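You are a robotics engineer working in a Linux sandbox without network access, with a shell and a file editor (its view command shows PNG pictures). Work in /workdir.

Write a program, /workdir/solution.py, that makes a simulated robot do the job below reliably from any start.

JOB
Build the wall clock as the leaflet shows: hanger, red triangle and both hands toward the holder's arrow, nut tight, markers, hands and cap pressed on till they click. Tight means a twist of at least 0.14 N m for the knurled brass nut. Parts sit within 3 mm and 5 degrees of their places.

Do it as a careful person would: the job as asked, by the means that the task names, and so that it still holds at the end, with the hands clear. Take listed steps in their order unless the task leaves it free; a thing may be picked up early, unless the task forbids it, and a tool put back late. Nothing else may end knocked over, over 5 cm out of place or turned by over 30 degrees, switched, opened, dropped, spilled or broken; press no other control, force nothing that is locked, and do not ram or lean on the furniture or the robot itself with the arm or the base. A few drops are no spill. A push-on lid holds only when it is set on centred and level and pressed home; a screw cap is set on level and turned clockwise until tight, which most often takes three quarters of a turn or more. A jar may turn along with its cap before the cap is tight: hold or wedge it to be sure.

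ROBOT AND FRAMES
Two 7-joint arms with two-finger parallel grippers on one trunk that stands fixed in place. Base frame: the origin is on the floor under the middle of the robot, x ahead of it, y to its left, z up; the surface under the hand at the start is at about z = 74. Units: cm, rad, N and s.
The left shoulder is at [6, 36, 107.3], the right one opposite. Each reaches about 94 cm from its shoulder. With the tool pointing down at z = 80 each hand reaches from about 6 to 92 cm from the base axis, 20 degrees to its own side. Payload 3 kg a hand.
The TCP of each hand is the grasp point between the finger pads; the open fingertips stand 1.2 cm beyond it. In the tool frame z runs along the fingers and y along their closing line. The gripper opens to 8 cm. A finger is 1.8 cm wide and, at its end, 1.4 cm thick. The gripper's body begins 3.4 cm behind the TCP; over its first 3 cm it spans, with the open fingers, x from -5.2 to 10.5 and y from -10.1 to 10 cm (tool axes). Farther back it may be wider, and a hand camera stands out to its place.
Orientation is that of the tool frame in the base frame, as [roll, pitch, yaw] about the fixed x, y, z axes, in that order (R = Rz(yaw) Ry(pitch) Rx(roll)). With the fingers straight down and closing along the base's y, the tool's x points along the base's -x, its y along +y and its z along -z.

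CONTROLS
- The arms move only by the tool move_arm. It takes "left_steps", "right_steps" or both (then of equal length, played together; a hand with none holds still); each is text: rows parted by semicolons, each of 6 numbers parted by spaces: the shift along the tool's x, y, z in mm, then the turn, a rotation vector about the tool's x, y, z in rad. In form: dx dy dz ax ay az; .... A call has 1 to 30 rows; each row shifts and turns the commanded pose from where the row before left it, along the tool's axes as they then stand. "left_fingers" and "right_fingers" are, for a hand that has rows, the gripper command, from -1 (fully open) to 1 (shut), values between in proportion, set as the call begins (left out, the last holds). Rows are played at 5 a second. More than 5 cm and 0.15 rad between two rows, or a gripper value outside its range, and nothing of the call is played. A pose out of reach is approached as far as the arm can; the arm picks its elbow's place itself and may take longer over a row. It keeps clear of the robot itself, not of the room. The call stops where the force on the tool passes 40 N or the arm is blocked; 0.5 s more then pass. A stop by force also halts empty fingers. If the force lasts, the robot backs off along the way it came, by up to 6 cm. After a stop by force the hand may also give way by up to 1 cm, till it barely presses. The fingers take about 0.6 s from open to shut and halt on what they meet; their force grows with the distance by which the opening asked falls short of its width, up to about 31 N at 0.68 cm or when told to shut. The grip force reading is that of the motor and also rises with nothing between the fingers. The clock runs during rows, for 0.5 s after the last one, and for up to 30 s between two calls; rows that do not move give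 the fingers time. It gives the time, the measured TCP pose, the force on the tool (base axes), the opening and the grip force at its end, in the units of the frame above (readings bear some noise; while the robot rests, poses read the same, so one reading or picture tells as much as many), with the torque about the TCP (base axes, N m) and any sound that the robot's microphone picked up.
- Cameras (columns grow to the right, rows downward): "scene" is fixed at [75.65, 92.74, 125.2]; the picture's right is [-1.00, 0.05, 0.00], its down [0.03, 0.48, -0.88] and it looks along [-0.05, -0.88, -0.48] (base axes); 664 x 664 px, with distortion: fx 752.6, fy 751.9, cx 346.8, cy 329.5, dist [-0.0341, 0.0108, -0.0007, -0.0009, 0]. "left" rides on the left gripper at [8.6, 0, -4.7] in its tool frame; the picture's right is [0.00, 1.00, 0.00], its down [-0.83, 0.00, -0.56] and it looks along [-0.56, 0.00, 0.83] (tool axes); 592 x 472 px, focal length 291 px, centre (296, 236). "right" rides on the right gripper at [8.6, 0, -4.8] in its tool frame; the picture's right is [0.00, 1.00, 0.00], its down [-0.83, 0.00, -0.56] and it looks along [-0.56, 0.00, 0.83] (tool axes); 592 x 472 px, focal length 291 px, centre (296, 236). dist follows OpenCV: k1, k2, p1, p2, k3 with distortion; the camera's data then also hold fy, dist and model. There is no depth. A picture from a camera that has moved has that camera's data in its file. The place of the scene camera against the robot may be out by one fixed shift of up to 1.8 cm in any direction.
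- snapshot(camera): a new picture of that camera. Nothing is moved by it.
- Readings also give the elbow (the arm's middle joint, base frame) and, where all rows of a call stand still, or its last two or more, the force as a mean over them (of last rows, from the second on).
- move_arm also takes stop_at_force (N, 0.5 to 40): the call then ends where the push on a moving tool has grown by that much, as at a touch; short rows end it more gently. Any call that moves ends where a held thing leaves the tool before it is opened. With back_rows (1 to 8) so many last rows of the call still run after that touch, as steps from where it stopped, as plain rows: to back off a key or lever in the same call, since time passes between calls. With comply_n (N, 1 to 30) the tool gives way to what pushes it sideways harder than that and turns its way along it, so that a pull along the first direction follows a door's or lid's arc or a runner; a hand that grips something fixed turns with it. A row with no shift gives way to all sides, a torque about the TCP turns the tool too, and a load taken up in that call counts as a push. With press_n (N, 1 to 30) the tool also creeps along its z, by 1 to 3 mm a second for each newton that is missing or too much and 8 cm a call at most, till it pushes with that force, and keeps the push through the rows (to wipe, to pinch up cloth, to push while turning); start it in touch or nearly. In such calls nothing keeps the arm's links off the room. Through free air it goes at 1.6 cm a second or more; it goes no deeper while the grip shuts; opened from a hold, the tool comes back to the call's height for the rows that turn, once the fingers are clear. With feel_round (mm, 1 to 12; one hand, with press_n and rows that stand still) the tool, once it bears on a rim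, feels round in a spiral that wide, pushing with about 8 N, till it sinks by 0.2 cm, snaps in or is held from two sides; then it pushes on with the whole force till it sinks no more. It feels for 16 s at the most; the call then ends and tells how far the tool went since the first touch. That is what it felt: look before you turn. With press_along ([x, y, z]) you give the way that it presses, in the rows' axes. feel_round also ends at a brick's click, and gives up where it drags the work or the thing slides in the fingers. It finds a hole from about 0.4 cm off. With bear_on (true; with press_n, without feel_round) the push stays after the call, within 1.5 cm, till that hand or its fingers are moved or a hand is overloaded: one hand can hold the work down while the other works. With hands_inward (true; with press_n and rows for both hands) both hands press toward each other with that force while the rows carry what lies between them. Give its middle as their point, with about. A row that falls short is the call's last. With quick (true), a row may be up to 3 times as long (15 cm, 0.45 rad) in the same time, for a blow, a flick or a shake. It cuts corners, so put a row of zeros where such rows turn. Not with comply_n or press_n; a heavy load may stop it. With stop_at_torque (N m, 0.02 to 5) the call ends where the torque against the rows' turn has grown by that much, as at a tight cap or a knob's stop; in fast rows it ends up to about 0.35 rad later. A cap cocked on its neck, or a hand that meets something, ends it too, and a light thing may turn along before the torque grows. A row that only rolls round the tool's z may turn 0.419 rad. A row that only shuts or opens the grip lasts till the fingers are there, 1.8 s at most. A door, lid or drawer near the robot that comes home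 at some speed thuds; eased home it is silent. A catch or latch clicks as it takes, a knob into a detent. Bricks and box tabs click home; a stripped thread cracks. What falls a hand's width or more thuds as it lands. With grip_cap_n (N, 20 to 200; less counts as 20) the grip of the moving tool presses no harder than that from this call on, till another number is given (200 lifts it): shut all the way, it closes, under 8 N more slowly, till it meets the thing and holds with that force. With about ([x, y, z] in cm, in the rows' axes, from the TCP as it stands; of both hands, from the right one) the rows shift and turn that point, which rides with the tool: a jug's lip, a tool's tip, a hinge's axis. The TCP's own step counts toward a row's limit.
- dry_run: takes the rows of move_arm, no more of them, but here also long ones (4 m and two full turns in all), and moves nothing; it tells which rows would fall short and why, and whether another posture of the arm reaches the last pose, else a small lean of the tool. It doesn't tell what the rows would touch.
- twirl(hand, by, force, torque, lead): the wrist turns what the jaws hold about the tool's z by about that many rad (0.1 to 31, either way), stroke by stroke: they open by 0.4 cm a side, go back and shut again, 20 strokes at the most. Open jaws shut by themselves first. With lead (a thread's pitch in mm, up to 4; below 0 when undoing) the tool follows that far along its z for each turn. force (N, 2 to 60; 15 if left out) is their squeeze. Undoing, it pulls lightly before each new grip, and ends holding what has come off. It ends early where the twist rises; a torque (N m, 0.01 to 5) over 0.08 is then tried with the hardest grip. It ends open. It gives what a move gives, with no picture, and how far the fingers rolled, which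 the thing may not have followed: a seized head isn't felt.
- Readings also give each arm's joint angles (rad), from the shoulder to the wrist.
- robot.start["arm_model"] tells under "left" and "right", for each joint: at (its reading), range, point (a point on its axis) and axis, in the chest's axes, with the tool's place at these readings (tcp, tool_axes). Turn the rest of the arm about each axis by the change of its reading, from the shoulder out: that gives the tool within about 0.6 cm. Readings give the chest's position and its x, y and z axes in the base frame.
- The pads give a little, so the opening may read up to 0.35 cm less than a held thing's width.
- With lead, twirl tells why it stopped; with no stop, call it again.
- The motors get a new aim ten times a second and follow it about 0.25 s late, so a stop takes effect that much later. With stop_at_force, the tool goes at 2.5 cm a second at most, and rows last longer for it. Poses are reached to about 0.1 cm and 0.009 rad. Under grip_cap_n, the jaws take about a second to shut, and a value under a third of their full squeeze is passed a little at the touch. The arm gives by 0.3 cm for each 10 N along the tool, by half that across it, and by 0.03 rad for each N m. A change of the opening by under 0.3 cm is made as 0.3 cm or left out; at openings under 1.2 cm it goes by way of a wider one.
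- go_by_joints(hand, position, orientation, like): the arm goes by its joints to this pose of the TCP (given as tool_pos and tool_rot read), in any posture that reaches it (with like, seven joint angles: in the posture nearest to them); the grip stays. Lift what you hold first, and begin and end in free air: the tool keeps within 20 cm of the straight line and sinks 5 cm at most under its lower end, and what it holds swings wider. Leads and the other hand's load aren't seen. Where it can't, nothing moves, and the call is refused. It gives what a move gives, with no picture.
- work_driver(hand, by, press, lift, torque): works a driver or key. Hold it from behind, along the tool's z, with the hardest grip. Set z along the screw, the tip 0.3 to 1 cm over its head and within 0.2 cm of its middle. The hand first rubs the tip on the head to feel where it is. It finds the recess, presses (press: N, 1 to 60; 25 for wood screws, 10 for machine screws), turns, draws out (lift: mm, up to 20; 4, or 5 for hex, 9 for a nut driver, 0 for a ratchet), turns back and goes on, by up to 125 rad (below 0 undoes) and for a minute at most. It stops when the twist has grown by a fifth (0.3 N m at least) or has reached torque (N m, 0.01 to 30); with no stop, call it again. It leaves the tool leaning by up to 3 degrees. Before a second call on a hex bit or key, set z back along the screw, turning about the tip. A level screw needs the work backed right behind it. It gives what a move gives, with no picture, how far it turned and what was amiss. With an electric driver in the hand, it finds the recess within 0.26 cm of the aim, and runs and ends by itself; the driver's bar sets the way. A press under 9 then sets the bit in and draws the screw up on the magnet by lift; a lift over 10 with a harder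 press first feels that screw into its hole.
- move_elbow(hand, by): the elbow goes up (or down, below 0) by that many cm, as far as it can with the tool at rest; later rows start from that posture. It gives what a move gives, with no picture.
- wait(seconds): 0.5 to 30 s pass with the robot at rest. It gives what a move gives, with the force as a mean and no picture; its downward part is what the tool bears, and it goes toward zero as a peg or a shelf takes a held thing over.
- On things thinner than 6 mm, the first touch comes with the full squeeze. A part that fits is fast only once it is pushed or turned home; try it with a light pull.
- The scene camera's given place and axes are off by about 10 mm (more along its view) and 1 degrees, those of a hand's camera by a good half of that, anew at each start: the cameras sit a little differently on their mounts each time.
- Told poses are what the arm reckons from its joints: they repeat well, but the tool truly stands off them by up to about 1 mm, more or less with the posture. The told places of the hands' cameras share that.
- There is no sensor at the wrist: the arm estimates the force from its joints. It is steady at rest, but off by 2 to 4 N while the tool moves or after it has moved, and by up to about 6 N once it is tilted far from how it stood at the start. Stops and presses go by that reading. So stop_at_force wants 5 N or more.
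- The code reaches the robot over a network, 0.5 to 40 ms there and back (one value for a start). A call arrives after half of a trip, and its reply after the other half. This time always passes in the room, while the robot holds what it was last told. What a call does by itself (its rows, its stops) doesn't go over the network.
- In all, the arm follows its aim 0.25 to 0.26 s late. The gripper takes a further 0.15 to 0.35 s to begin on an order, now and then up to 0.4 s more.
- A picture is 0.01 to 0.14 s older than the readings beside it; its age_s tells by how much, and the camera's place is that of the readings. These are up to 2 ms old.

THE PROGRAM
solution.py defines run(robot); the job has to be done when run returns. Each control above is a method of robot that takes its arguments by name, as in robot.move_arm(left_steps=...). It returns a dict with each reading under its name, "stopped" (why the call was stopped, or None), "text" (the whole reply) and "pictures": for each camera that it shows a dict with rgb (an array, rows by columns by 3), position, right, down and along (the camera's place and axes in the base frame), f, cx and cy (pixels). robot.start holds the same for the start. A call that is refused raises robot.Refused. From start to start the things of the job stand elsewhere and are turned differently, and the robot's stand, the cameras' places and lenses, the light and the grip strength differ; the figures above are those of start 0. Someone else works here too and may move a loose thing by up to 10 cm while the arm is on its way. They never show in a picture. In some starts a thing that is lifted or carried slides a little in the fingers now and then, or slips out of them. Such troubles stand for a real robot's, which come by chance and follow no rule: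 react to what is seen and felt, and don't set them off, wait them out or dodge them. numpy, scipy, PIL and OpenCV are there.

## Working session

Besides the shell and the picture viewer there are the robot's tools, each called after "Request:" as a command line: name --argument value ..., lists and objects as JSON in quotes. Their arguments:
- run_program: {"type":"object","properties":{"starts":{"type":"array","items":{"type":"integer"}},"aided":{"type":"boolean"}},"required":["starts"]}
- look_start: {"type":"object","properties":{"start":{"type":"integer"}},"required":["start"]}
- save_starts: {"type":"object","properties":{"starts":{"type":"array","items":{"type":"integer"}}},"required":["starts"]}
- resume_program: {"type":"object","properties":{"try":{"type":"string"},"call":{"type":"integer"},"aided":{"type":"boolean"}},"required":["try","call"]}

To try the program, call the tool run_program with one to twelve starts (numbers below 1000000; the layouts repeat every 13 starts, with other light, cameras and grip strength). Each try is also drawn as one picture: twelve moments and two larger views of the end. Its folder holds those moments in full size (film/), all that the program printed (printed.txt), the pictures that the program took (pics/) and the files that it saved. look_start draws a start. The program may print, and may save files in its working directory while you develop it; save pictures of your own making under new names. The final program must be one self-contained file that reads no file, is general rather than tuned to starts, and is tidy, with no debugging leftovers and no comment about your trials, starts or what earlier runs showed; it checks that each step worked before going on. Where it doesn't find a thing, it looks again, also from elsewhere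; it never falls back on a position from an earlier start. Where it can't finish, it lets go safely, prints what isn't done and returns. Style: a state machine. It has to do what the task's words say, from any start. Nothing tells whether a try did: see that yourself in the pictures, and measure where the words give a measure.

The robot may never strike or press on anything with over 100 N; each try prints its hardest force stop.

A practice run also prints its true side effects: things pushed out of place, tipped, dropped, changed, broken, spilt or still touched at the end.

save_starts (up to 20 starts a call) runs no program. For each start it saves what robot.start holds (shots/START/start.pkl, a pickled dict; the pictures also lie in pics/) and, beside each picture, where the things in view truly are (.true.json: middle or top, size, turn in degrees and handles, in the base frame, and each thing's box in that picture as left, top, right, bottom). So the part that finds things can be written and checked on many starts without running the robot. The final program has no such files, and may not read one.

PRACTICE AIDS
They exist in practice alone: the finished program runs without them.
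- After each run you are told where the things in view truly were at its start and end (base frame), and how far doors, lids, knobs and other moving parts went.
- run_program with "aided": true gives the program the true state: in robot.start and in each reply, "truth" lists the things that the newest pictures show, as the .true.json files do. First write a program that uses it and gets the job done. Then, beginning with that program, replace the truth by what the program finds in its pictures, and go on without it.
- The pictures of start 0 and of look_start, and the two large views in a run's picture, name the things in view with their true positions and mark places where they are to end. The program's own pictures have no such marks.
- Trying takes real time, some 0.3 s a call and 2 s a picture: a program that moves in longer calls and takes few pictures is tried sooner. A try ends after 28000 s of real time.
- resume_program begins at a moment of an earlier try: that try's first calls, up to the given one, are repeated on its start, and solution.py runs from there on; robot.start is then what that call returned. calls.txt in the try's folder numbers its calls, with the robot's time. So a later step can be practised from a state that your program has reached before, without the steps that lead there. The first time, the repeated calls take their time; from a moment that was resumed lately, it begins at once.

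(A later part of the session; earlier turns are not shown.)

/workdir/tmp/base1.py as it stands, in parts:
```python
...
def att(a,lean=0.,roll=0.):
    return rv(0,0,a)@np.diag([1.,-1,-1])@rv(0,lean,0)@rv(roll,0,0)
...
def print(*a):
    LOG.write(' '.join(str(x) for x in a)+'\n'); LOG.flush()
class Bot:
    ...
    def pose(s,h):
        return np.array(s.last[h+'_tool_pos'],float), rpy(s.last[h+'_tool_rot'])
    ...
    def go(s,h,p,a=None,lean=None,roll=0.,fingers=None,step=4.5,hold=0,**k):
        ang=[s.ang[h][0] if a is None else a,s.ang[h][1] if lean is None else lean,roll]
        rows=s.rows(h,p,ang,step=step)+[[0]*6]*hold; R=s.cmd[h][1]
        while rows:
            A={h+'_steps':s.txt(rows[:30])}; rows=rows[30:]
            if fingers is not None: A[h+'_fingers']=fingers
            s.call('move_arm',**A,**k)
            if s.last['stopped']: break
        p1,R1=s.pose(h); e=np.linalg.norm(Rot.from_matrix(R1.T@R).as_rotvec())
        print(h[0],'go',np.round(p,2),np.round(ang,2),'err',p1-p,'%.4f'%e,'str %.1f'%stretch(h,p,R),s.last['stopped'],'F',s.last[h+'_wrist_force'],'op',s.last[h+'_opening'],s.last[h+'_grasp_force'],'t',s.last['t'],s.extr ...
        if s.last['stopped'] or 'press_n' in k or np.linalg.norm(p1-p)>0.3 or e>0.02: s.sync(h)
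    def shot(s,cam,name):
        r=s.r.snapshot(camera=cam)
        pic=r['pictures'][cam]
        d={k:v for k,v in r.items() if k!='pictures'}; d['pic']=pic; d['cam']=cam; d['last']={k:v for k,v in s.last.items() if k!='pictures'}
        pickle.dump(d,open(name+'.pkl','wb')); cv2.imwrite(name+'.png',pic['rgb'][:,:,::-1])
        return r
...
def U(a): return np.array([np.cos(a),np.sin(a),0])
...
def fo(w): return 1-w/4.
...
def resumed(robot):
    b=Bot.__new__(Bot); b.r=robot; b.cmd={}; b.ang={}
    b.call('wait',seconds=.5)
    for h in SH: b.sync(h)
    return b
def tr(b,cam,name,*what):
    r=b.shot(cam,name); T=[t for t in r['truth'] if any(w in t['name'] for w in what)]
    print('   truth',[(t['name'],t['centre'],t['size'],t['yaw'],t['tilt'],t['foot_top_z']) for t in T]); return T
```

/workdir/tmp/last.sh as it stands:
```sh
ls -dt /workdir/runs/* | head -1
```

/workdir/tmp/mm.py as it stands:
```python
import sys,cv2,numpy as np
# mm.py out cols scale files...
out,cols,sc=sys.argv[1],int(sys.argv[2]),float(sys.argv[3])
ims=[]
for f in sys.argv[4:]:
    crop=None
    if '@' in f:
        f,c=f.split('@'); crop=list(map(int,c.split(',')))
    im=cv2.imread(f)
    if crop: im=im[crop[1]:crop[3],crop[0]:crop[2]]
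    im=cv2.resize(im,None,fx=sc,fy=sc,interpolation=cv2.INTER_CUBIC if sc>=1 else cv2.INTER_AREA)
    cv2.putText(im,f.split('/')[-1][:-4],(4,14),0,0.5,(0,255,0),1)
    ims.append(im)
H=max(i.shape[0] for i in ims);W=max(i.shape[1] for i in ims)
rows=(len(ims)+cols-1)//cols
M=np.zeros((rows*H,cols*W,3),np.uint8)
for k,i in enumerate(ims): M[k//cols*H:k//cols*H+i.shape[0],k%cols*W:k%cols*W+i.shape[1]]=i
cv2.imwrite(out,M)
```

```bash
cd /workdir && d=$(sh tmp/last.sh); echo $d; sed 's/array//g' $d/log.txt | cut -c1-400;  python3 tmp/mm.py tmp/a.png 4 1.3 $(for n in k0_0 k0_1 k0_2 k0_4 k1_0 k1_1 k1_2 k1_4 k2_0 k2_1 k2_2 k2_4; do echo $d/$n.png@146,200,446,472; done)
```

```text
/workdir/runs/016_start0
r go [ 50 -45 100] [-0.3  0.   0. ] err [ 0.05 -0.1   0.12] 0.0073 str 38.5 None F [0.7, 1.0, -0.9] op 3.96 0.0 t 521.8 
l go [64.56 -4.88 86.  ] [2.97 0.   0.  ] err [0.133 0.027 0.   ] 0.0056 str 62.6 None F [0.7, 1.4, 0.2] op 3.18 0.1 t 524.9 
l go [64.56 -4.88 76.85] [2.97 0.   0.  ] err [ 0.083 -0.043  0.01 ] 0.0021 str 63.4 None F [0.4, 1.9, 1.0] op 3.18 0.1 t 526.8 
   truth [([64.7, -4.8, 75.6], 0, [74.7, 76.4])]
l go [64.56 -4.88 76.85] [2.97 0.   0.  ] err [ 0.083 -0.043  0.01 ] 0.0021 str 63.4 None F [0.5, 1.9, 1.1] op 1.77 31.0 t 529.0 
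l go [64.56 -4.88 80.  ] [2.97 0.   0.  ] err [ 0.063 -0.023  0.03 ] 0.0021 str 63.0 None F [0.0, 0.8, 0.5] op 1.77 31.0 t 530.3 
   truth [([64.6, -4.9, 78.8], 1, [77.9, 79.7])]
l go [64.56 -4.88 86.  ] [2.97 0.   0.  ] err [ 0.053 -0.003  0.   ] 0.0021 str 62.6 None F [0.8, 1.5, 1.3] op 1.77 31.2 t 531.4 
l go [70.29 22.32 86.  ] [2.97 0.   0.  ] err [-0.034 -0.066  0.01 ] 0.0033 str 56.9 None F [1.1, -0.7, 1.8] op 1.77 31.2 t 533.3 
l go [70.29 22.32 80.9 ] [2.97 0.   0.  ] err [ 0.026  0.004 -0.05 ] 0.0021 str 57.2 None F [0.9, 1.1, 0.6] op 1.77 31.7 t 534.8 
   truth [([70.3, 22.3, 79.6], 1, [78.7, 80.5])]
l go [70.29 22.32 79.2 ] [2.97 0.   0.  ] err [ 0.016 -0.026  1.08 ] 0.0021 str 57.4 stopped in row 12 (left hand): the force on the tool changed by as much as was asked; the commanded pose now lies on the row's line, as far along as the tool got F [1.3, 1.4, 1.1] op 1.77 30.9 t 537.8 stopped in row 12 (left hand): the force on the tool changed by as much as was asked; the commanded pose now lies 
   truth [([70.3, 22.3, 79.0], 1, [78.1, 79.9])]
l go [70.31 22.29 80.28] [2.97 0.   0.  ] err [ 0.05  0.01 -0.72] 0.0050 str 57.3 None F [-3.8, 2.6, 19.3] op 1.77 30.7 t 540.2 
   truth [([70.3, 22.3, 78.6], 0, [77.7, 79.5])]
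l go [70.36 22.3  79.56] [ 2.97 -0.    0.  ] err [0.13 0.1  0.  ] 0.0016 str 57.4 stopped in row 1 (left hand): the force on the tool passed its limit at 40 N (the readings are from after the stop); the commanded pose is now the measured one F [2.3, 1.8, 1.1] op 3.06 0.1 t 542.2 stops so far: 1, the hardest at 40 N | stopped in row 1 (left hand): the force on the tool passed its limit at 40 N (the
l go [70.29 22.32 86.  ] [ 2.97 -0.    0.  ] err [-0.074 -0.026 -0.06 ] 0.0026 str 56.9 None F [1.4, 0.9, 2.4] op 2.58 0.1 t 543.5 stops so far: 1, the hardest at 40 N
   truth [([70.2, 22.3, 78.6], 0, [77.7, 79.5])]
l go [68.89 -5.64 86.  ] [2.97 0.   0.  ] err [-0.01  -0.048 -0.06 ] 0.0019 str 66.6 None F [1.5, 0.8, 0.6] op 3.09 0.1 t 545.5 stops so far: 1, the hardest at 40 N
l go [68.89 -5.64 76.85] [2.97 0.   0.  ] err [ 0.02   0.012 -0.08 ] 0.0019 str 67.3 None F [2.4, 1.6, 1.9] op 3.09 0.0 t 547.4 stops so far: 1, the hardest at 40 N
   truth [([69.0, -5.6, 75.6], 0, [74.7, 76.4])]
l go [68.89 -5.64 76.85] [2.97 0.   0.  ] err [ 0.01   0.012 -0.08 ] 0.0019 str 67.3 None F [2.3, 1.5, 1.8] op 1.77 30.9 t 549.6 stops so far: 1, the hardest at 40 N
l go [68.89 -5.64 80.  ] [2.97 0.   0.  ] err [-0.01  -0.028 -0.06 ] 0.0019 str 67.0 None F [0.5, 0.3, 1.4] op 1.77 31.5 t 550.9 stops so far: 1, the hardest at 40 N
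   truth [([69.0, -5.7, 78.8], 0, [77.9, 79.6])]
l go [68.89 -5.64 86.  ] [2.97 0.   0.  ] err [-0.01   0.022 -0.03 ] 0.0019 str 66.6 None F [2.0, -0.1, 0.6] op 1.77 30.8 t 551.8 stops so far: 1, the hardest at 40 N
l go [65.68 12.29 86.  ] [2.97 0.   0.  ] err [-0.064 -0.034 -0.04 ] 0.0030 str 55.4 None F [1.3, 0.8, 0.6] op 1.77 30.7 t 553.3 stops so far: 1, the hardest at 40 N
l go [65.68 12.29 80.9 ] [2.97 0.   0.  ] err [-0.024 -0.044 -0.06 ] 0.0019 str 55.7 None F [3.0, 1.7, -0.1] op 1.77 31.0 t 554.9 stops so far: 1, the hardest at 40 N
   truth [([65.7, 12.2, 79.7], 0, [78.8, 80.6])]
l go [65.68 12.29 80.9 ] [2.97 0.   0.  ] err [ 0.096 -0.124 -1.34 ] 0.0037 str 55.7 None F [-5.3, 0.9, 11.3] op 1.77 30.8 t 572.6 the left tool went since the first touch: [0.1, -0.04, -0.2] | stops so far: 1, the hardest at 40 N
   truth [([65.8, 12.2, 78.6], 0, [77.7, 79.5])]
l go [65.78 12.17 79.56] [ 2.97 -0.    0.  ] err [0.13 0.07 0.  ] 0.0026 str 55.9 stopped in row 1 (left hand): the force on the tool passed its limit at 40 N (the readings are from after the stop); the commanded pose is now the measured one F [0.0, -0.3, 4.8] op 2.58 0.1 t 574.8 stops so far: 2, the hardest at 40 N | stopped in row 1 (left hand): the force on the tool passed its limit at 40 N (th
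l go [65.68 12.29 86.  ] [ 2.96 -0.01  0.  ] err [-0.044 -0.084  0.03 ] 0.0004 str 55.3 None F [0.6, 1.4, 0.9] op 2.58 0.0 t 576.1 stops so far: 2, the hardest at 40 N
   truth [([65.7, 12.1, 78.6], 0, [77.7, 79.5])]
l go [ 63.1  -13.15  86.  ] [2.97 0.   0.  ] err [-0.038 -0.06  -0.04 ] 0.0059 str 66.5 None F [0.6, 0.5, 0.9] op 2.58 0.0 t 577.9 stops so far: 2, the hardest at 40 N
l go [ 63.1  -13.15  76.85] [2.97 0.   0.  ] err [-0.028 -0.07  -0.01 ] 0.0026 str 67.2 None F [2.0, 0.4, 1.1] op 2.58 0.1 t 579.8 stops so far: 2, the hardest at 40 N
   truth [([63.1, -13.1, 75.6], 0, [74.7, 76.4])]
l go [ 63.1  -13.15  76.85] [2.97 0.   0.  ] err [-0.018 -0.06   0.04 ] 0.0026 str 67.2 None F [2.3, -0.1, 2.2] op 1.17 31.1 t 581.9 stops so far: 2, the hardest at 40 N
l go [ 63.1  -13.15  80.  ] [2.97 0.   0.  ] err [-0.018 -0.06  -0.07 ] 0.0026 str 66.9 None F [1.5, 0.6, 1.6] op 1.17 30.4 t 583.2 stops so far: 2, the hardest at 40 N
   truth [([63.1, -13.2, 78.6], 1, [77.7, 79.5])]
l go [ 63.1  -13.15  86.  ] [2.97 0.   0.  ] err [-0.068 -0.01  -0.1  ] 0.0025 str 66.5 None F [1.6, 0.7, -0.4] op 1.17 31.1 t 584.2 stops so far: 2, the hardest at 40 N
l go [67.15 19.98 86.  ] [2.97 0.   0.  ] err [-0.149 -0.082  0.02 ] 0.0020 str 54.4 None F [1.5, 0.7, 1.3] op 1.17 31.2 t 586.5 stops so far: 2, the hardest at 40 N
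l go [67.15 19.98 80.9 ] [2.97 0.   0.  ] err [-0.069 -0.052  0.   ] 0.0026 str 54.7 None F [0.9, 0.5, 0.9] op 1.17 30.9 t 588.0 stops so far: 2, the hardest at 40 N
   truth [([67.1, 19.9, 79.6], 1, [78.7, 80.5])]
l go [67.15 19.98 80.9 ] [2.97 0.   0.  ] err [-0.259 -0.002 -1.34 ] 0.0020 str 54.7 stopped in row 3 (left hand): it sank and bears again, or is held from two sides; the commanded pose is now the measured one F [0.9, 0.1, 1.2] op 1.17 30.5 t 593.0 the left tool went since the first touch: [-0.26, 0.1, -0.91] | heard: snap | stops so far: 2, the hardest at 40 N | stopped in row 3 (left hand): it s
   truth [([66.9, 20.0, 78.5], 0, [77.6, 79.4])]
l go [66.89 19.98 79.56] [ 2.97 -0.    0.  ] err [0.06 0.01 0.01] 0.0004 str 54.6 None F [0.9, 0.8, 0.8] op 2.46 0.0 t 595.0 stops so far: 2, the hardest at 40 N
l go [67.15 19.98 86.  ] [ 2.97 -0.    0.  ] err [0.051 0.008 0.   ] 0.0016 str 54.4 None F [1.5, 1.2, 0.5] op 2.46 0.1 t 596.3 stops so far: 2, the hardest at 40 N
   truth [([66.9, 20.0, 78.5], 0, [77.6, 79.4])]
l go [ 67.43 -13.91  86.  ] [2.97 0.   0.  ] err [ 0.039 -0.016  0.05 ] 0.0016 str 70.4 None F [0.4, 1.3, 0.5] op 2.46 0.1 t 598.4 stops so far: 2, the hardest at 40 N
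l go [ 67.43 -13.91  76.85] [2.97 0.   0.  ] err [-0.001 -0.056  0.04 ] 0.0033 str 71.0 None F [1.4, -0.4, 1.7] op 2.46 0.0 t 600.3 stops so far: 2, the hardest at 40 N
   truth [([67.5, -13.9, 75.6], 0, [74.7, 76.4])]
l go [ 67.43 -13.91  76.85] [2.97 0.   0.  ] err [-0.011 -0.056  0.04 ] 0.0033 str 71.0 None F [1.3, -0.3, 1.7] op 1.17 31.1 t 602.5 stops so far: 2, the hardest at 40 N
l go [ 67.43 -13.91  80.  ] [2.97 0.   0.  ] err [ 0.029 -0.026 -0.01 ] 0.0026 str 70.7 None F [0.4, 0.9, -0.1] op 1.17 30.7 t 603.8 stops so far: 2, the hardest at 40 N
   truth [([67.5, -13.9, 78.7], 0, [77.8, 79.6])]
l go [ 67.43 -13.91  86.  ] [2.97 0.   0.  ] err [-0.011 -0.006  0.06 ] 0.0004 str 70.4 None F [1.4, 1.7, 0.8] op 1.17 31.4 t 604.7 stops so far: 2, the hardest at 40 N
l go [65.61 16.31 86.  ] [2.97 0.   0.  ] err [ 0.048 -0.024  0.   ] 0.0033 str 54.0 None F [1.8, 0.7, 0.7] op 1.17 31.6 t 606.8 stops so far: 2, the hardest at 40 N
l go [65.61 16.31 80.9 ] [2.97 0.   0.  ] err [ 0.008 -0.024 -0.03 ] 0.0029 str 54.3 None F [1.3, 1.3, 1.8] op 1.17 31.1 t 608.3 stops so far: 2, the hardest at 40 N
   truth [([65.7, 16.3, 79.6], 0, [78.7, 80.4])]
l go [65.61 16.31 80.9 ] [2.97 0.   0.  ] err [-0.332  0.096 -1.34 ] 0.0028 str 54.3 stopped in row 3 (left hand): it sank and bears again, or is held from two sides; the commanded pose is now the measured one F [0.5, 2.1, 3.5] op 1.17 31.0 t 618.3 the left tool went since the first touch: [-0.42, 0.15, -0.9] | stops so far: 2, the hardest at 40 N | stopped in row 3 (left hand): it sank and bears 
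   truth [([65.3, 16.4, 78.7], 1, [77.8, 79.6])]
l go [65.28 16.41 79.56] [ 2.97 -0.    0.  ] err [-0.01 -0.01  0.  ] 0.0004 str 54.1 None F [1.3, 2.0, 1.7] op 2.46 0.0 t 620.3 stops so far: 2, the hardest at 40 N
l go [65.61 16.31 86.  ] [ 2.97 -0.    0.  ] err [ 0.028 -0.004  0.01 ] 0.0011 str 53.9 None F [1.8, -0.2, 0.6] op 2.46 0.0 t 621.6 stops so far: 2, the hardest at 40 N
   truth [([65.3, 16.4, 78.6], 0, [77.7, 79.5])]
```

View /workdir/tmp/a.png

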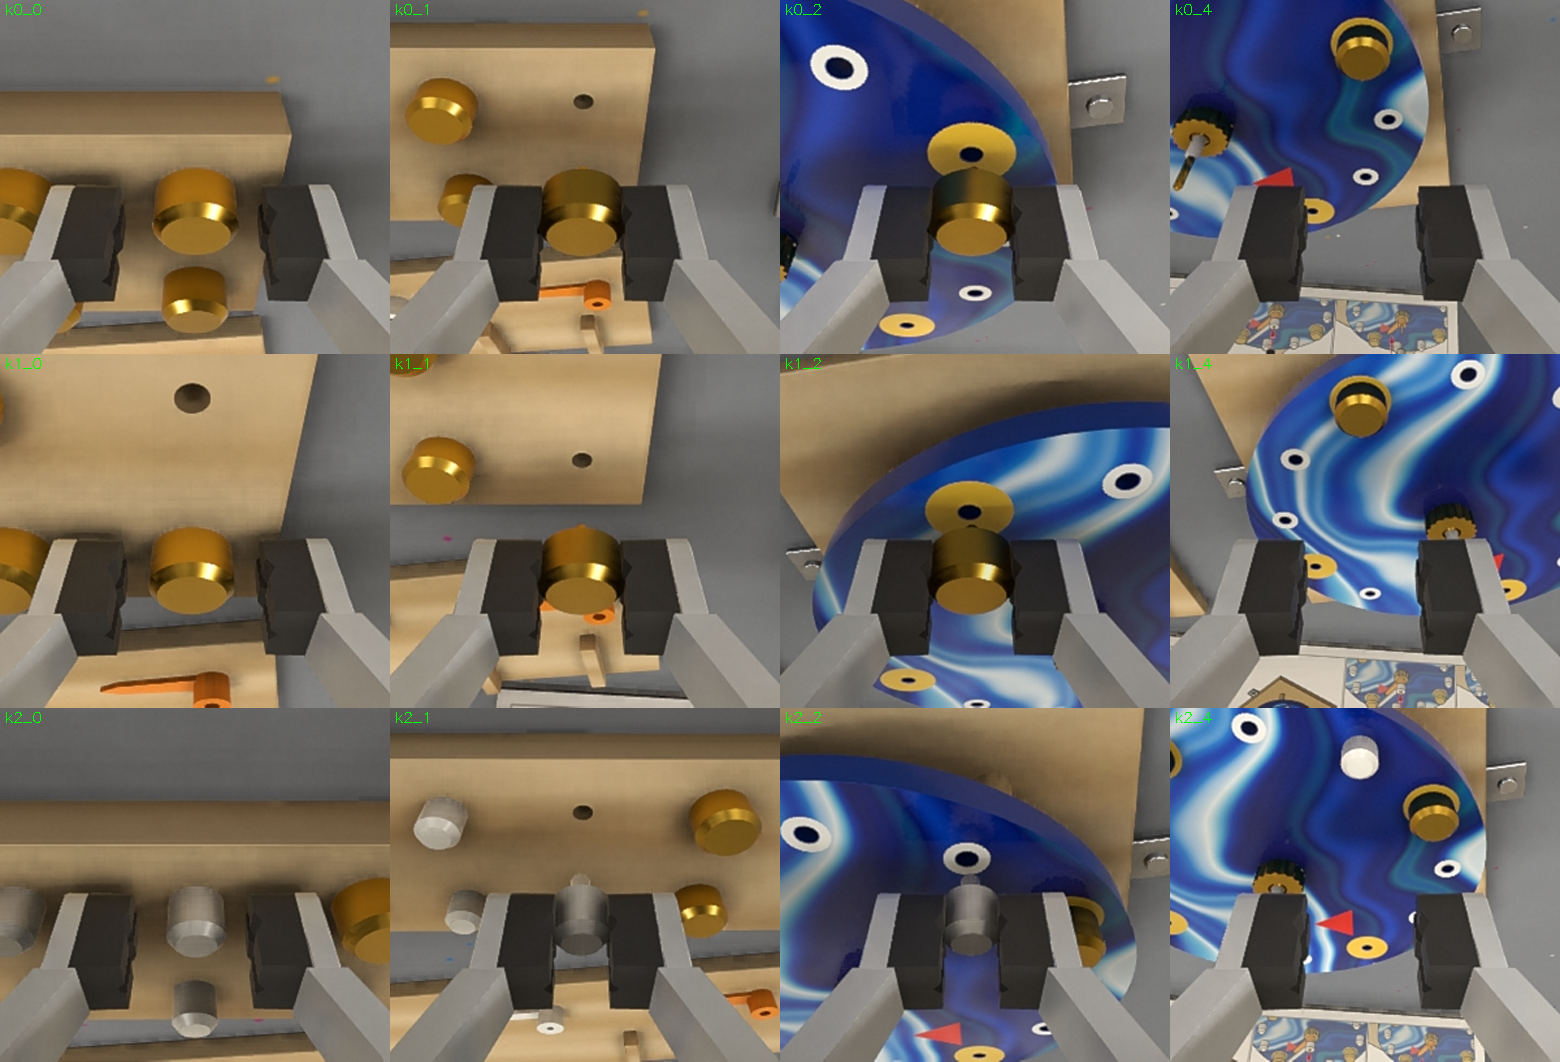

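```bash
cd /workdir && tail -2 runs/016_start0/calls.txt; cat tmp/base1.py > solution.py && cat >> solution.py <<'E'
def mk(b,cam,name,H):
    r=b.shot(cam,name); print('   truth',[(t['centre'],t['tilt'],t['foot_top_z']) for t in r['truth'] if 'resin' in t['name'] or 'marker' in t['name'] and np.hypot(*(np.array(t['centre'])-H)[:2])<2])
def run(robot):
    b=resumed(robot)
    S=np.array([73,15,0]); ty=np.radians(20.3); a=np.radians(170)
    Mc=np.array([64.9,-15.6,0]); ya=np.radians(-100); u=U(ya); v=U(ya+np.pi/2)
    for H in ([70.25,22.3,0],[65.3,16.4,0]):
        H=np.array(H)
        b.go('left',H+Z*86,a,0,fingers=1)
        b.go('left',H+Z*81.1,step=2,hold=2)
        for k in range(10):
            b.go('left',H+Z*(80.8-.12*k),hold=2)
            if 'heard' in b.last or k%3==0: mk(b,'scene','q',H)
            if 'heard' in b.last: break
        b.go('left',H+Z*86,step=2); mk(b,'left','q',H)
    P,hole,w=Mc-6.3*u-2.2*v,9,1.9
    b.go('left',P+Z*86,a,0,fingers=fo(w+1.2))
    b.go('left',P+Z*76.95,a,0,step=2,hold=2)
    b.go('left',P+Z*76.95,hold=5,fingers=1,grip_cap_n=200); 
    b.go('left',P+Z*86,step=3)
    H=S+7.8*U(ty+hole*np.pi/6)
    b.go('left',H+Z*86,step=4)
    b.go('left',H+Z*80.9,step=2,hold=2)
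    for k in range(11):
        b.go('left',H+Z*(80.75-.12*k),hold=2); mk(b,'left','q',H)
    b.go('left',b.pose('left')[0],hold=4,fingers=fo(w+1.2))
    b.go('left',H+Z*83,step=2); mk(b,'left','q',H)
    b.go('left',H+Z*81.5,step=2,fingers=1,hold=3)
    for k in range(12):
        b.go('left',H+Z*(81.2-.12*k),hold=2)
        mk(b,'scene','q',H)
        if 'heard' in b.last: break
    b.go('left',H+Z*88,step=2); mk(b,'left','q',H)
E
```

```text
403 621.6 s move_arm
404 621.6 s snapshot
```

Request:
resume_program --try "016_start0" --call 403 --aided true

```text
start 0: the program ran to its end; ended at 679 s after 71 calls; force stops 3, the hardest at 46 N; side effects: none; picture: runs/017_start0/film.png
truly, at the start (base frame, cm): clock movement middle [80.4, 40.3, 77.4], turned -22.0 degrees; red rubber spacer middle [83.4, -7.6, 75.8], turned -92.0 degrees; blue resin dial middle [63.3, 42.1, 80.5], turned -84.0 degrees; steel washer middle [83.3, -13.6, 75.7], turned -92.0 degrees; knurled brass nut middle [83.1, -19.6, 75.2], turned -92.0 degrees; large gold marker middle [64.7, -4.8, 75.6], turned -100.0 degrees; large gold marker middle [63.9, -9.0, 75.6], turned -100.0 degrees; large gold marker middle [69.0, -5.6, 75.6], turned -100.0 degrees; large gold marker middle [68.2, -9.8, 75.6], turned -100.0 degrees; small white marker middle [63.1, -13.1, 75.6], turned -100.0 degrees; small white marker middle [62.4, -17.2, 75.6], turned -100.0 degrees; small white marker middle [61.6, -21.4, 75.6], turned -100.0 degrees; small white marker middle [60.9, -25.5, 75.6], turned -100.0 degrees; small white marker middle [67.5, -13.9, 75.6], turned -100.0 degrees; small white marker middle [66.7, -18.0, 75.6], turned -100.0 degrees; small white marker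 middle [65.9, -22.2, 75.6], turned -100.0 degrees
truly, at the end (base frame, cm): clock movement middle [74.2, 15.0, 78.3], turned -91.0 degrees; blue resin dial middle [72.9, 15.0, 77.8], turned -69.0 degrees; knurled brass nut middle [73.0, 15.0, 78.9], turned -82.0 degrees; large gold marker middle [70.2, 22.3, 78.5], turned -101.0 degrees; large gold marker middle [75.7, 7.7, 78.5], turned -99.0 degrees; large gold marker middle [65.6, 12.3, 78.6], turned -102.0 degrees; large gold marker middle [68.2, -9.8, 75.6], turned -100.0 degrees; small white marker middle [66.9, 20.0, 78.5], turned -102.0 degrees; small white marker middle [62.4, -17.3, 75.6], turned -100.0 degrees; small white marker middle [61.6, -21.4, 75.6], turned -100.0 degrees; small white marker middle [60.9, -25.5, 75.6], turned -100.0 degrees; small white marker middle [65.2, 16.3, 78.5], turned -97.0 degrees; small white marker middle [66.7, -18.1, 75.6], turned -100.0 degrees; small white marker middle [66.0, -22.2, 75.6], turned -100.0 degrees; small white marker middle [65.2, -26.3, 75.6], turned -100.0 degrees; short hour hand middle [77.9, -8.4, 75.2], turned 178.0 degrees
```

```bash
cd /workdir && d=$(sh tmp/last.sh); echo $d; sed 's/array//g; s/stops so far: 2, the hardest at 40 N//; s/\[2.97 0.   0.  \]//' $d/log.txt | cut -c1-300
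```

```text
/workdir/runs/017_start0
l go [70.25 22.3  86.  ]  err [ 0.02  0.03 -0.02] 0.0028 str 56.9 None F [1.0, 0.3, 1.5] op 0.0 24.1 t 624.0 
l go [70.25 22.3  81.1 ]  err [ 0.03  0.09 -0.01] 0.0028 str 57.2 None F [2.0, 0.6, 2.4] op 0.0 24.0 t 625.5 
l go [70.25 22.3  80.8 ]  err [ 0.04  0.05 -0.02] 0.0028 str 57.2 None F [1.9, 0.4, 2.7] op 0.0 24.4 t 626.6 
   truth [([73.0, 15.0, 77.8], 0, [77.3, 78.3]), ([70.3, 22.3, 78.6], 0, [77.7, 79.5])]
l go [70.25 22.3  80.68]  err [0.05 0.05 0.07] 0.0045 str 57.2 None F [2.1, 0.2, 4.8] op 0.0 24.2 t 627.8 
l go [70.25 22.3  80.56]  err [0.06 0.05 0.19] 0.0045 str 57.2 None F [1.0, 0.5, 7.2] op 0.0 24.1 t 628.9 
l go [70.25 22.3  80.44]  err [0.07 0.05 0.3 ] 0.0045 str 57.2 None F [0.0, 0.8, 9.2] op 0.0 24.3 t 630.0 
   truth [([73.0, 15.0, 77.8], 0, [77.3, 78.3]), ([70.3, 22.3, 78.6], 0, [77.7, 79.5])]
l go [70.25 22.3  80.32] [ 2.97 -0.    0.  ] err [0.08 0.03 0.41] 0.0039 str 57.2 None F [-1.1, 2.7, 16.4] op 0.0 24.3 t 631.2 
l go [70.25 22.3  80.2 ] [ 2.97 -0.01  0.  ] err [0.02 0.06 0.43] 0.0016 str 57.1 None F [-3.8, 4.2, 24.5] op 0.0 24.4 t 632.3 heard: snap | 
   truth [([73.0, 15.0, 77.8], 0, [77.3, 78.3]), ([70.3, 22.3, 78.5], 0, [77.6, 79.4])]
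l go [70.25 22.3  86.  ] [ 2.97 -0.01  0.  ] err [-0.13 -0.1  -1.21] 0.0054 str 56.8 None F [2.2, -0.6, 2.0] op 0.0 23.8 t 633.4 
   truth [([73.0, 15.0, 77.8], 0, [77.3, 78.3]), ([70.3, 22.3, 78.5], 0, [77.6, 79.4])]
l go [65.3 16.4 86. ]  err [0.01 0.1  0.06] 0.0055 str 53.7 None F [1.8, 1.5, 1.0] op 0.0 24.0 t 634.4 
l go [65.3 16.4 81.1]  err [ 0.04 -0.01  0.14] 0.0028 str 53.9 None F [1.7, 0.2, 1.6] op 0.0 24.4 t 635.9 
l go [65.3 16.4 80.8]  err [ 0.02 -0.03  0.11] 0.0028 str 54.0 None F [1.6, 0.0, 1.8] op 0.0 24.1 t 637.0 
   truth [([73.0, 15.0, 77.8], 0, [77.3, 78.3]), ([65.3, 16.4, 78.6], 0, [77.7, 79.5])]
l go [65.3  16.4  80.68]  err [ 0.02 -0.03  0.12] 0.0028 str 54.0 None F [2.0, 0.0, 1.4] op 0.0 24.1 t 638.2 
l go [65.3  16.4  80.56]  err [ 0.03 -0.04  0.19] 0.0036 str 54.0 None F [1.9, 0.0, 3.6] op 0.0 24.3 t 639.3 
l go [65.3  16.4  80.44]  err [ 0.04 -0.05  0.3 ] 0.0036 str 54.0 None F [1.3, 0.4, 6.0] op 0.0 24.3 t 640.4 
   truth [([73.0, 15.0, 77.8], 0, [77.3, 78.3]), ([65.3, 16.3, 78.6], 0, [77.7, 79.5])]
l go [65.3  16.4  80.32] [ 2.97 -0.    0.  ] err [ 0.06 -0.04  0.4 ] 0.0043 str 54.0 None F [0.8, -0.2, 12.7] op 0.0 23.7 t 641.5 
l go [65.3 16.4 80.2] [ 2.97 -0.01  0.  ] err [ 0.04 -0.02  0.4 ] 0.0026 str 53.9 None F [-1.9, 0.7, 21.0] op 0.0 24.7 t 642.7 heard: snap | 
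   truth [([73.0, 15.0, 77.8], 0, [77.3, 78.4]), ([65.3, 16.3, 78.5], 0, [77.6, 79.4])]
l go [65.3 16.4 86. ] [ 2.97 -0.01  0.  ] err [-0.08  0.12 -1.08] 0.0070 str 53.5 None F [2.0, 0.4, 0.5] op 0.0 24.0 t 643.8 
   truth [([73.0, 15.0, 77.8], 0, [77.3, 78.3]), ([65.3, 16.3, 78.5], 0, [77.6, 79.4])]
l go [63.83 -9.01 86.  ]  err [-0.097 -0.006  0.09 ] 0.0034 str 64.5 None F [1.8, 1.1, 1.9] op 3.09 0.1 t 645.6 
l go [63.83 -9.01 76.95]  err [-0.127 -0.046  0.04 ] 0.0053 str 65.2 None F [2.4, 1.4, 1.3] op 3.09 0.1 t 647.5 
l go [63.83 -9.01 76.95]  err [-0.127 -0.046  0.04 ] 0.0053 str 65.2 None F [2.4, 1.4, 1.4] op 1.74 30.8 t 649.6 
l go [63.83 -9.01 86.  ]  err [-0.147  0.004  0.03 ] 0.0053 str 64.5 None F [1.3, 0.9, 0.7] op 1.74 31.1 t 650.9 
l go [75.71  7.68 86.  ]  err [-0.056 -0.124  0.11 ] 0.0062 str 66.4 None F [1.9, 0.6, 0.9] op 1.74 31.2 t 652.6 
l go [75.71  7.68 80.9 ]  err [-0.036 -0.074  0.01 ] 0.0053 str 66.7 None F [0.6, 0.5, 1.1] op 1.74 30.8 t 654.1 
l go [75.71  7.68 80.75]  err [-0.036 -0.074  0.05 ] 0.0053 str 66.7 None F [0.7, 0.8, 1.8] op 1.74 31.6 t 655.2 
   truth [([73.0, 15.0, 77.8], 0, [77.3, 78.3]), ([75.9, 7.6, 79.4], 0, [78.5, 80.3])]
l go [75.71  7.68 80.63]  err [-0.046 -0.064  0.06 ] 0.0053 str 66.7 None F [1.0, 0.8, 1.1] op 1.74 30.4 t 656.4 
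   truth [([73.0, 15.0, 77.8], 0, [77.3, 78.3]), ([75.9, 7.6, 79.3], 0, [78.4, 80.2])]
l go [75.71  7.68 80.51]  err [-0.026 -0.104  0.06 ] 0.0053 str 66.7 None F [1.3, 0.5, 1.5] op 1.74 30.7 t 657.5 
   truth [([73.0, 15.0, 77.8], 0, [77.3, 78.3]), ([75.9, 7.6, 79.2], 0, [78.3, 80.1])]
l go [75.71  7.68 80.39]  err [-0.016 -0.104  0.18 ] 0.0057 str 66.7 None F [1.1, 0.2, 3.5] op 1.74 30.5 t 658.7 
   truth [([73.0, 15.0, 77.8], 0, [77.3, 78.3]), ([75.9, 7.6, 79.2], 0, [78.3, 80.1])]
l go [75.71  7.68 80.27]  err [-0.006 -0.114  0.3  ] 0.0057 str 66.7 None F [0.6, 0.3, 5.2] op 1.74 31.2 t 659.8 
   truth [([73.0, 15.0, 77.8], 0, [77.3, 78.3]), ([75.9, 7.6, 79.2], 0, [78.3, 80.1])]
l go [75.71  7.68 80.15] [ 2.96 -0.    0.  ] err [ 0.024 -0.084  0.4  ] 0.0062 str 66.7 None F [-0.7, 0.6, 13.0] op 1.74 30.7 t 661.0 
   truth [([73.0, 15.0, 77.8], 0, [77.3, 78.3]), ([75.9, 7.6, 79.2], 1, [78.3, 80.1])]
l go [75.71  7.68 80.03] [ 2.96 -0.01  0.  ] err [ 0.114 -0.124  0.51 ] 0.0032 str 66.6 None F [-2.7, 0.6, 20.0] op 1.74 30.3 t 662.1 
   truth [([73.0, 15.0, 77.8], 0, [77.3, 78.4]), ([76.0, 7.5, 79.2], 5, [78.2, 80.1])]
l go [75.71  7.68 79.91] [ 2.96 -0.01  0.  ] err [ 0.134 -0.124  0.6  ] 0.0074 str 66.7 None F [-2.5, -0.3, 27.1] op 1.74 30.9 t 663.2 
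   truth [([73.0, 15.0, 77.9], 1, [77.2, 78.6]), ([76.0, 7.5, 79.2], 6, [78.2, 80.1])]
l go [75.71  7.68 79.79] [ 2.96 -0.01  0.  ] err [ 0.134 -0.124  0.7  ] 0.0099 str 66.6 None F [-1.0, -2.8, 37.1] op 1.74 31.5 t 664.4 
   truth [([73.0, 15.0, 77.9], 1, [77.2, 78.7]), ([76.0, 7.5, 79.2], 6, [78.2, 80.1])]
l go [75.71  7.68 79.67] [ 2.96 -0.02  0.  ] err [ 0.264 -0.074  0.88 ] 0.0051 str 66.4 stopped in row 2 (left hand): the force on the tool passed its limit at 46 N (the readings are from after the stop); the commanded pose is now the measured one F [1.6, 1.4, 6.6] op 1.74 30.9 t 665.2 stops so far:
   truth [([73.0, 15.0, 77.8], 0, [77.3, 78.3]), ([76.2, 7.6, 79.2], 5, [78.2, 80.2])]
l go [75.71  7.68 79.55] [ 2.96 -0.02  0.  ] err [ 0.244 -0.074  0.95 ] 0.0125 str 66.4 None F [1.1, 1.9, 20.5] op 1.74 30.8 t 666.3 stops so far: 3, the hardest at 46 N
   truth [([73.0, 15.0, 78.0], 2, [77.1, 78.8]), ([76.2, 7.6, 79.1], 5, [78.2, 80.1])]
l go [75.95  7.61 80.5 ] [ 2.96 -0.04  0.  ] err [-0.32  0.04 -0.92] 0.0102 str 66.3 None F [0.7, 0.0, 5.3] op 3.12 0.0 t 669.1 stops so far: 3, the hardest at 46 N
l go [75.71  7.68 83.  ] [ 2.96 -0.03  0.  ] err [ 0.004 -0.044 -0.21 ] 0.0026 str 66.0 None F [1.4, -0.3, 2.0] op 3.15 0.0 t 670.0 stops so far: 3, the hardest at 46 N
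   truth [([73.0, 15.0, 77.8], 0, [77.3, 78.3]), ([75.5, 7.7, 79.0], 37, [77.7, 80.3])]
l go [75.71  7.68 81.5 ] [ 2.96 -0.03  0.  ] err [ 0.014 -0.064 -0.11 ] 0.0034 str 66.1 None F [0.4, 0.0, 4.4] op 0.0 21.4 t 671.4 stops so far: 3, the hardest at 46 N
l go [75.71  7.68 81.2 ] [ 2.96 -0.03  0.  ] err [ 0.044 -0.094  0.18 ] 0.0026 str 66.2 None F [-0.4, 0.7, 8.9] op 0.0 21.9 t 672.5 stops so far: 3, the hardest at 46 N
   truth [([73.0, 15.0, 77.8], 0, [77.3, 78.3]), ([75.5, 7.7, 79.0], 35, [77.7, 80.4])]
l go [75.71  7.68 81.08] [ 2.96 -0.03  0.  ] err [ 0.094 -0.044  0.32 ] 0.0016 str 66.2 None F [-0.6, 0.2, 10.2] op 0.0 21.7 t 673.6 stops so far: 3, the hardest at 46 N
   truth [([73.0, 15.0, 77.8], 0, [77.3, 78.3]), ([75.5, 7.7, 79.0], 33, [77.7, 80.4])]
l go [75.71  7.68 80.96] [ 2.96 -0.03  0.  ] err [ 0.044 -0.044  0.42 ] 0.0043 str 66.2 None F [-2.2, 1.4, 17.5] op 0.0 21.6 t 674.8 stops so far: 3, the hardest at 46 N
   truth [([73.0, 15.0, 77.8], 0, [77.3, 78.3]), ([75.5, 7.7, 79.0], 34, [77.7, 80.3])]
l go [75.71  7.68 80.84] [ 2.96 -0.03  0.  ] err [ 0.134 -0.164  0.51 ] 0.0050 str 66.1 None F [-3.4, 1.2, 24.9] op 0.0 21.7 t 675.9 stops so far: 3, the hardest at 46 N
   truth [([73.0, 15.0, 78.0], 2, [77.1, 79.0]), ([75.5, 7.7, 79.0], 31, [77.6, 80.3])]
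l go [75.71  7.68 80.72] [ 2.96 -0.04  0.  ] err [ 0.124  0.086 -0.1  ] 0.0025 str 66.0 None F [3.6, 0.9, 22.7] op 0.0 21.3 t 677.1 heard: snap | stops so far: 3, the hardest at 46 N
   truth [([72.9, 15.0, 77.8], 0, [77.3, 78.3]), ([75.7, 7.7, 78.5], 1, [77.6, 79.4])]
l go [75.71  7.68 88.  ] [ 2.96 -0.04  0.  ] err [-0.216  0.236 -1.43 ] 0.0123 str 65.7 None F [0.6, 0.9, 2.1] op 0.0 21.6 t 678.6 stops so far: 3, the hardest at 46 N
   truth [([72.9, 15.0, 77.8], 0, [77.3, 78.3]), ([75.7, 7.7, 78.5], 0, [77.6, 79.4])]
```

```bash
cd /workdir && tail -2 runs/017_start0/calls.txt; sed -i "s/if s.last\['stopped'\] or 'press_n' in k or np.linalg.norm(p1-p)>0.3 or e>0.02: s.sync(h)/if s.last['stopped'] or 'press_n' in k: s.sync(h)/" tmp/base1.py; cat tmp/base1.py > solution.py && cat >> solution.py <<'E'
def run(robot):
    b=resumed(robot)
    S=np.array([72.97,15.,0])
    b.go('left',[60,42,100],np.pi,0)
    for name,P,a0,a1,zt,zb in (('hour',[77.96,-6.55,75.35],-45,47,80.1,79.2),('minute',[77.7,-17.55,75.35],-45,47,81.6,80.),('cap',[82.9,-25.7,75.35],0,37,81.6,80.8)):
        P=np.array(P); l=.35; g=np.array([-.35,0,.95]); a=np.radians(a0); R=att(a,l)
        b.go('right',P-R@g+Z*12-U(a)*2,a,l,fingers=fo(2.8))
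        b.go('right',P-R@g+Z*3,a,l,hold=2); tr(b,'right',name+'0',name)
        b.go('right',P-R@g,a,l,hold=2,step=1); b.shot('right',name+'1')
        b.go('right',P-R@g,a,l,hold=6,fingers=1,grip_cap_n=200); b.shot('right',name+'2')
        b.go('right',P-R@g+Z*10-U(a)*2,a,l,step=2); tr(b,'right',name+'3',name)
        a=np.radians(a1); R=att(a,l); Q=S-R@g+Z*.55
        b.go('right',Q+Z*84,a,l,step=3)
        b.go('right',Q+Z*82.1,a,l,hold=2); tr(b,'right',name+'4',name,'movement')
        b.go('right',Q+Z*(zt+.3),a,l,hold=2,step=.3,stop_at_force=6)
        b.go('right',b.cmd['right'][0],hold=2,press_n=12,feel_round=3,press_along=list(R.T@-Z)); tr(b,'right',name+'5',name,'movement')
        b.go('right',b.cmd['right'][0],hold=10,press_n=20,press_along=list(R.T@-Z)); tr(b,'right',name+'6',name,'movement')
        b.go('right',b.cmd['right'][0],hold=4,fingers=fo(2.8))
        b.go('right',b.cmd['right'][0]+Z*6,step=2); tr(b,'right',name+'7',name,'movement')
E
```

```text
473 678.6 s move_arm
474 678.6 s snapshot
```

Request:
resume_program --try "017_start0" --call 473 --aided true

```text
start 0: the program ran to its end; ended at 775 s after 62 calls; force stops 2, the hardest at 46 N; side effects: none; picture: runs/018_start0/film.png
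truly, at the start (base frame, cm): clock movement middle [80.4, 40.3, 77.4], turned -22.0 degrees; red rubber spacer middle [83.4, -7.6, 75.8], turned -92.0 degrees; blue resin dial middle [63.3, 42.1, 80.5], turned -84.0 degrees; steel washer middle [83.3, -13.6, 75.7], turned -92.0 degrees; knurled brass nut middle [83.1, -19.6, 75.2], turned -92.0 degrees; large gold marker middle [64.7, -4.8, 75.6], turned -100.0 degrees; large gold marker middle [63.9, -9.0, 75.6], turned -100.0 degrees; large gold marker middle [69.0, -5.6, 75.6], turned -100.0 degrees; large gold marker middle [68.2, -9.8, 75.6], turned -100.0 degrees; small white marker middle [63.1, -13.1, 75.6], turned -100.0 degrees; small white marker middle [62.4, -17.2, 75.6], turned -100.0 degrees; small white marker middle [61.6, -21.4, 75.6], turned -100.0 degrees; small white marker middle [60.9, -25.5, 75.6], turned -100.0 degrees; small white marker middle [67.5, -13.9, 75.6], turned -100.0 degrees; small white marker middle [66.7, -18.0, 75.6], turned -100.0 degrees; small white marker middle [65.9, -22.2, 75.6], turned -100.0 degrees
truly, at the end (base frame, cm): clock movement middle [74.3, 14.9, 78.3], turned -90.0 degrees; blue resin dial middle [73.0, 14.9, 77.8], turned -68.0 degrees; steel washer middle [73.1, 15.0, 78.4], turned -173.0 degrees; knurled brass nut middle [73.1, 14.9, 78.9], turned -81.0 degrees; large gold marker middle [70.2, 22.2, 78.5], turned -100.0 degrees; large gold marker middle [75.9, 7.7, 78.5], turned -98.0 degrees; large gold marker middle [65.8, 12.1, 78.6], turned -101.0 degrees; small white marker middle [66.9, 19.8, 78.5], turned -101.0 degrees; small white marker middle [65.3, 16.1, 78.5], turned -96.0 degrees; short hour hand middle [74.9, 14.9, 79.8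], turned -90.0 degrees; long minute hand middle [75.9, 14.9, 80.7], turned -90.0 degrees; black center cap middle [74.9, 17.4, 78.8], turned -3.0 degrees; dial stand middle [63.3, 42.1, 77.0], turned -74.0 degrees; leaflet middle [103.9, 2.3, 87.3], turned -109.0 degrees; marker block middle [64.9, -15.6, 74.7], turned -100.0 degrees; parts board middle [81.0, -16.3, 74.8], turned -91.0 degrees
```

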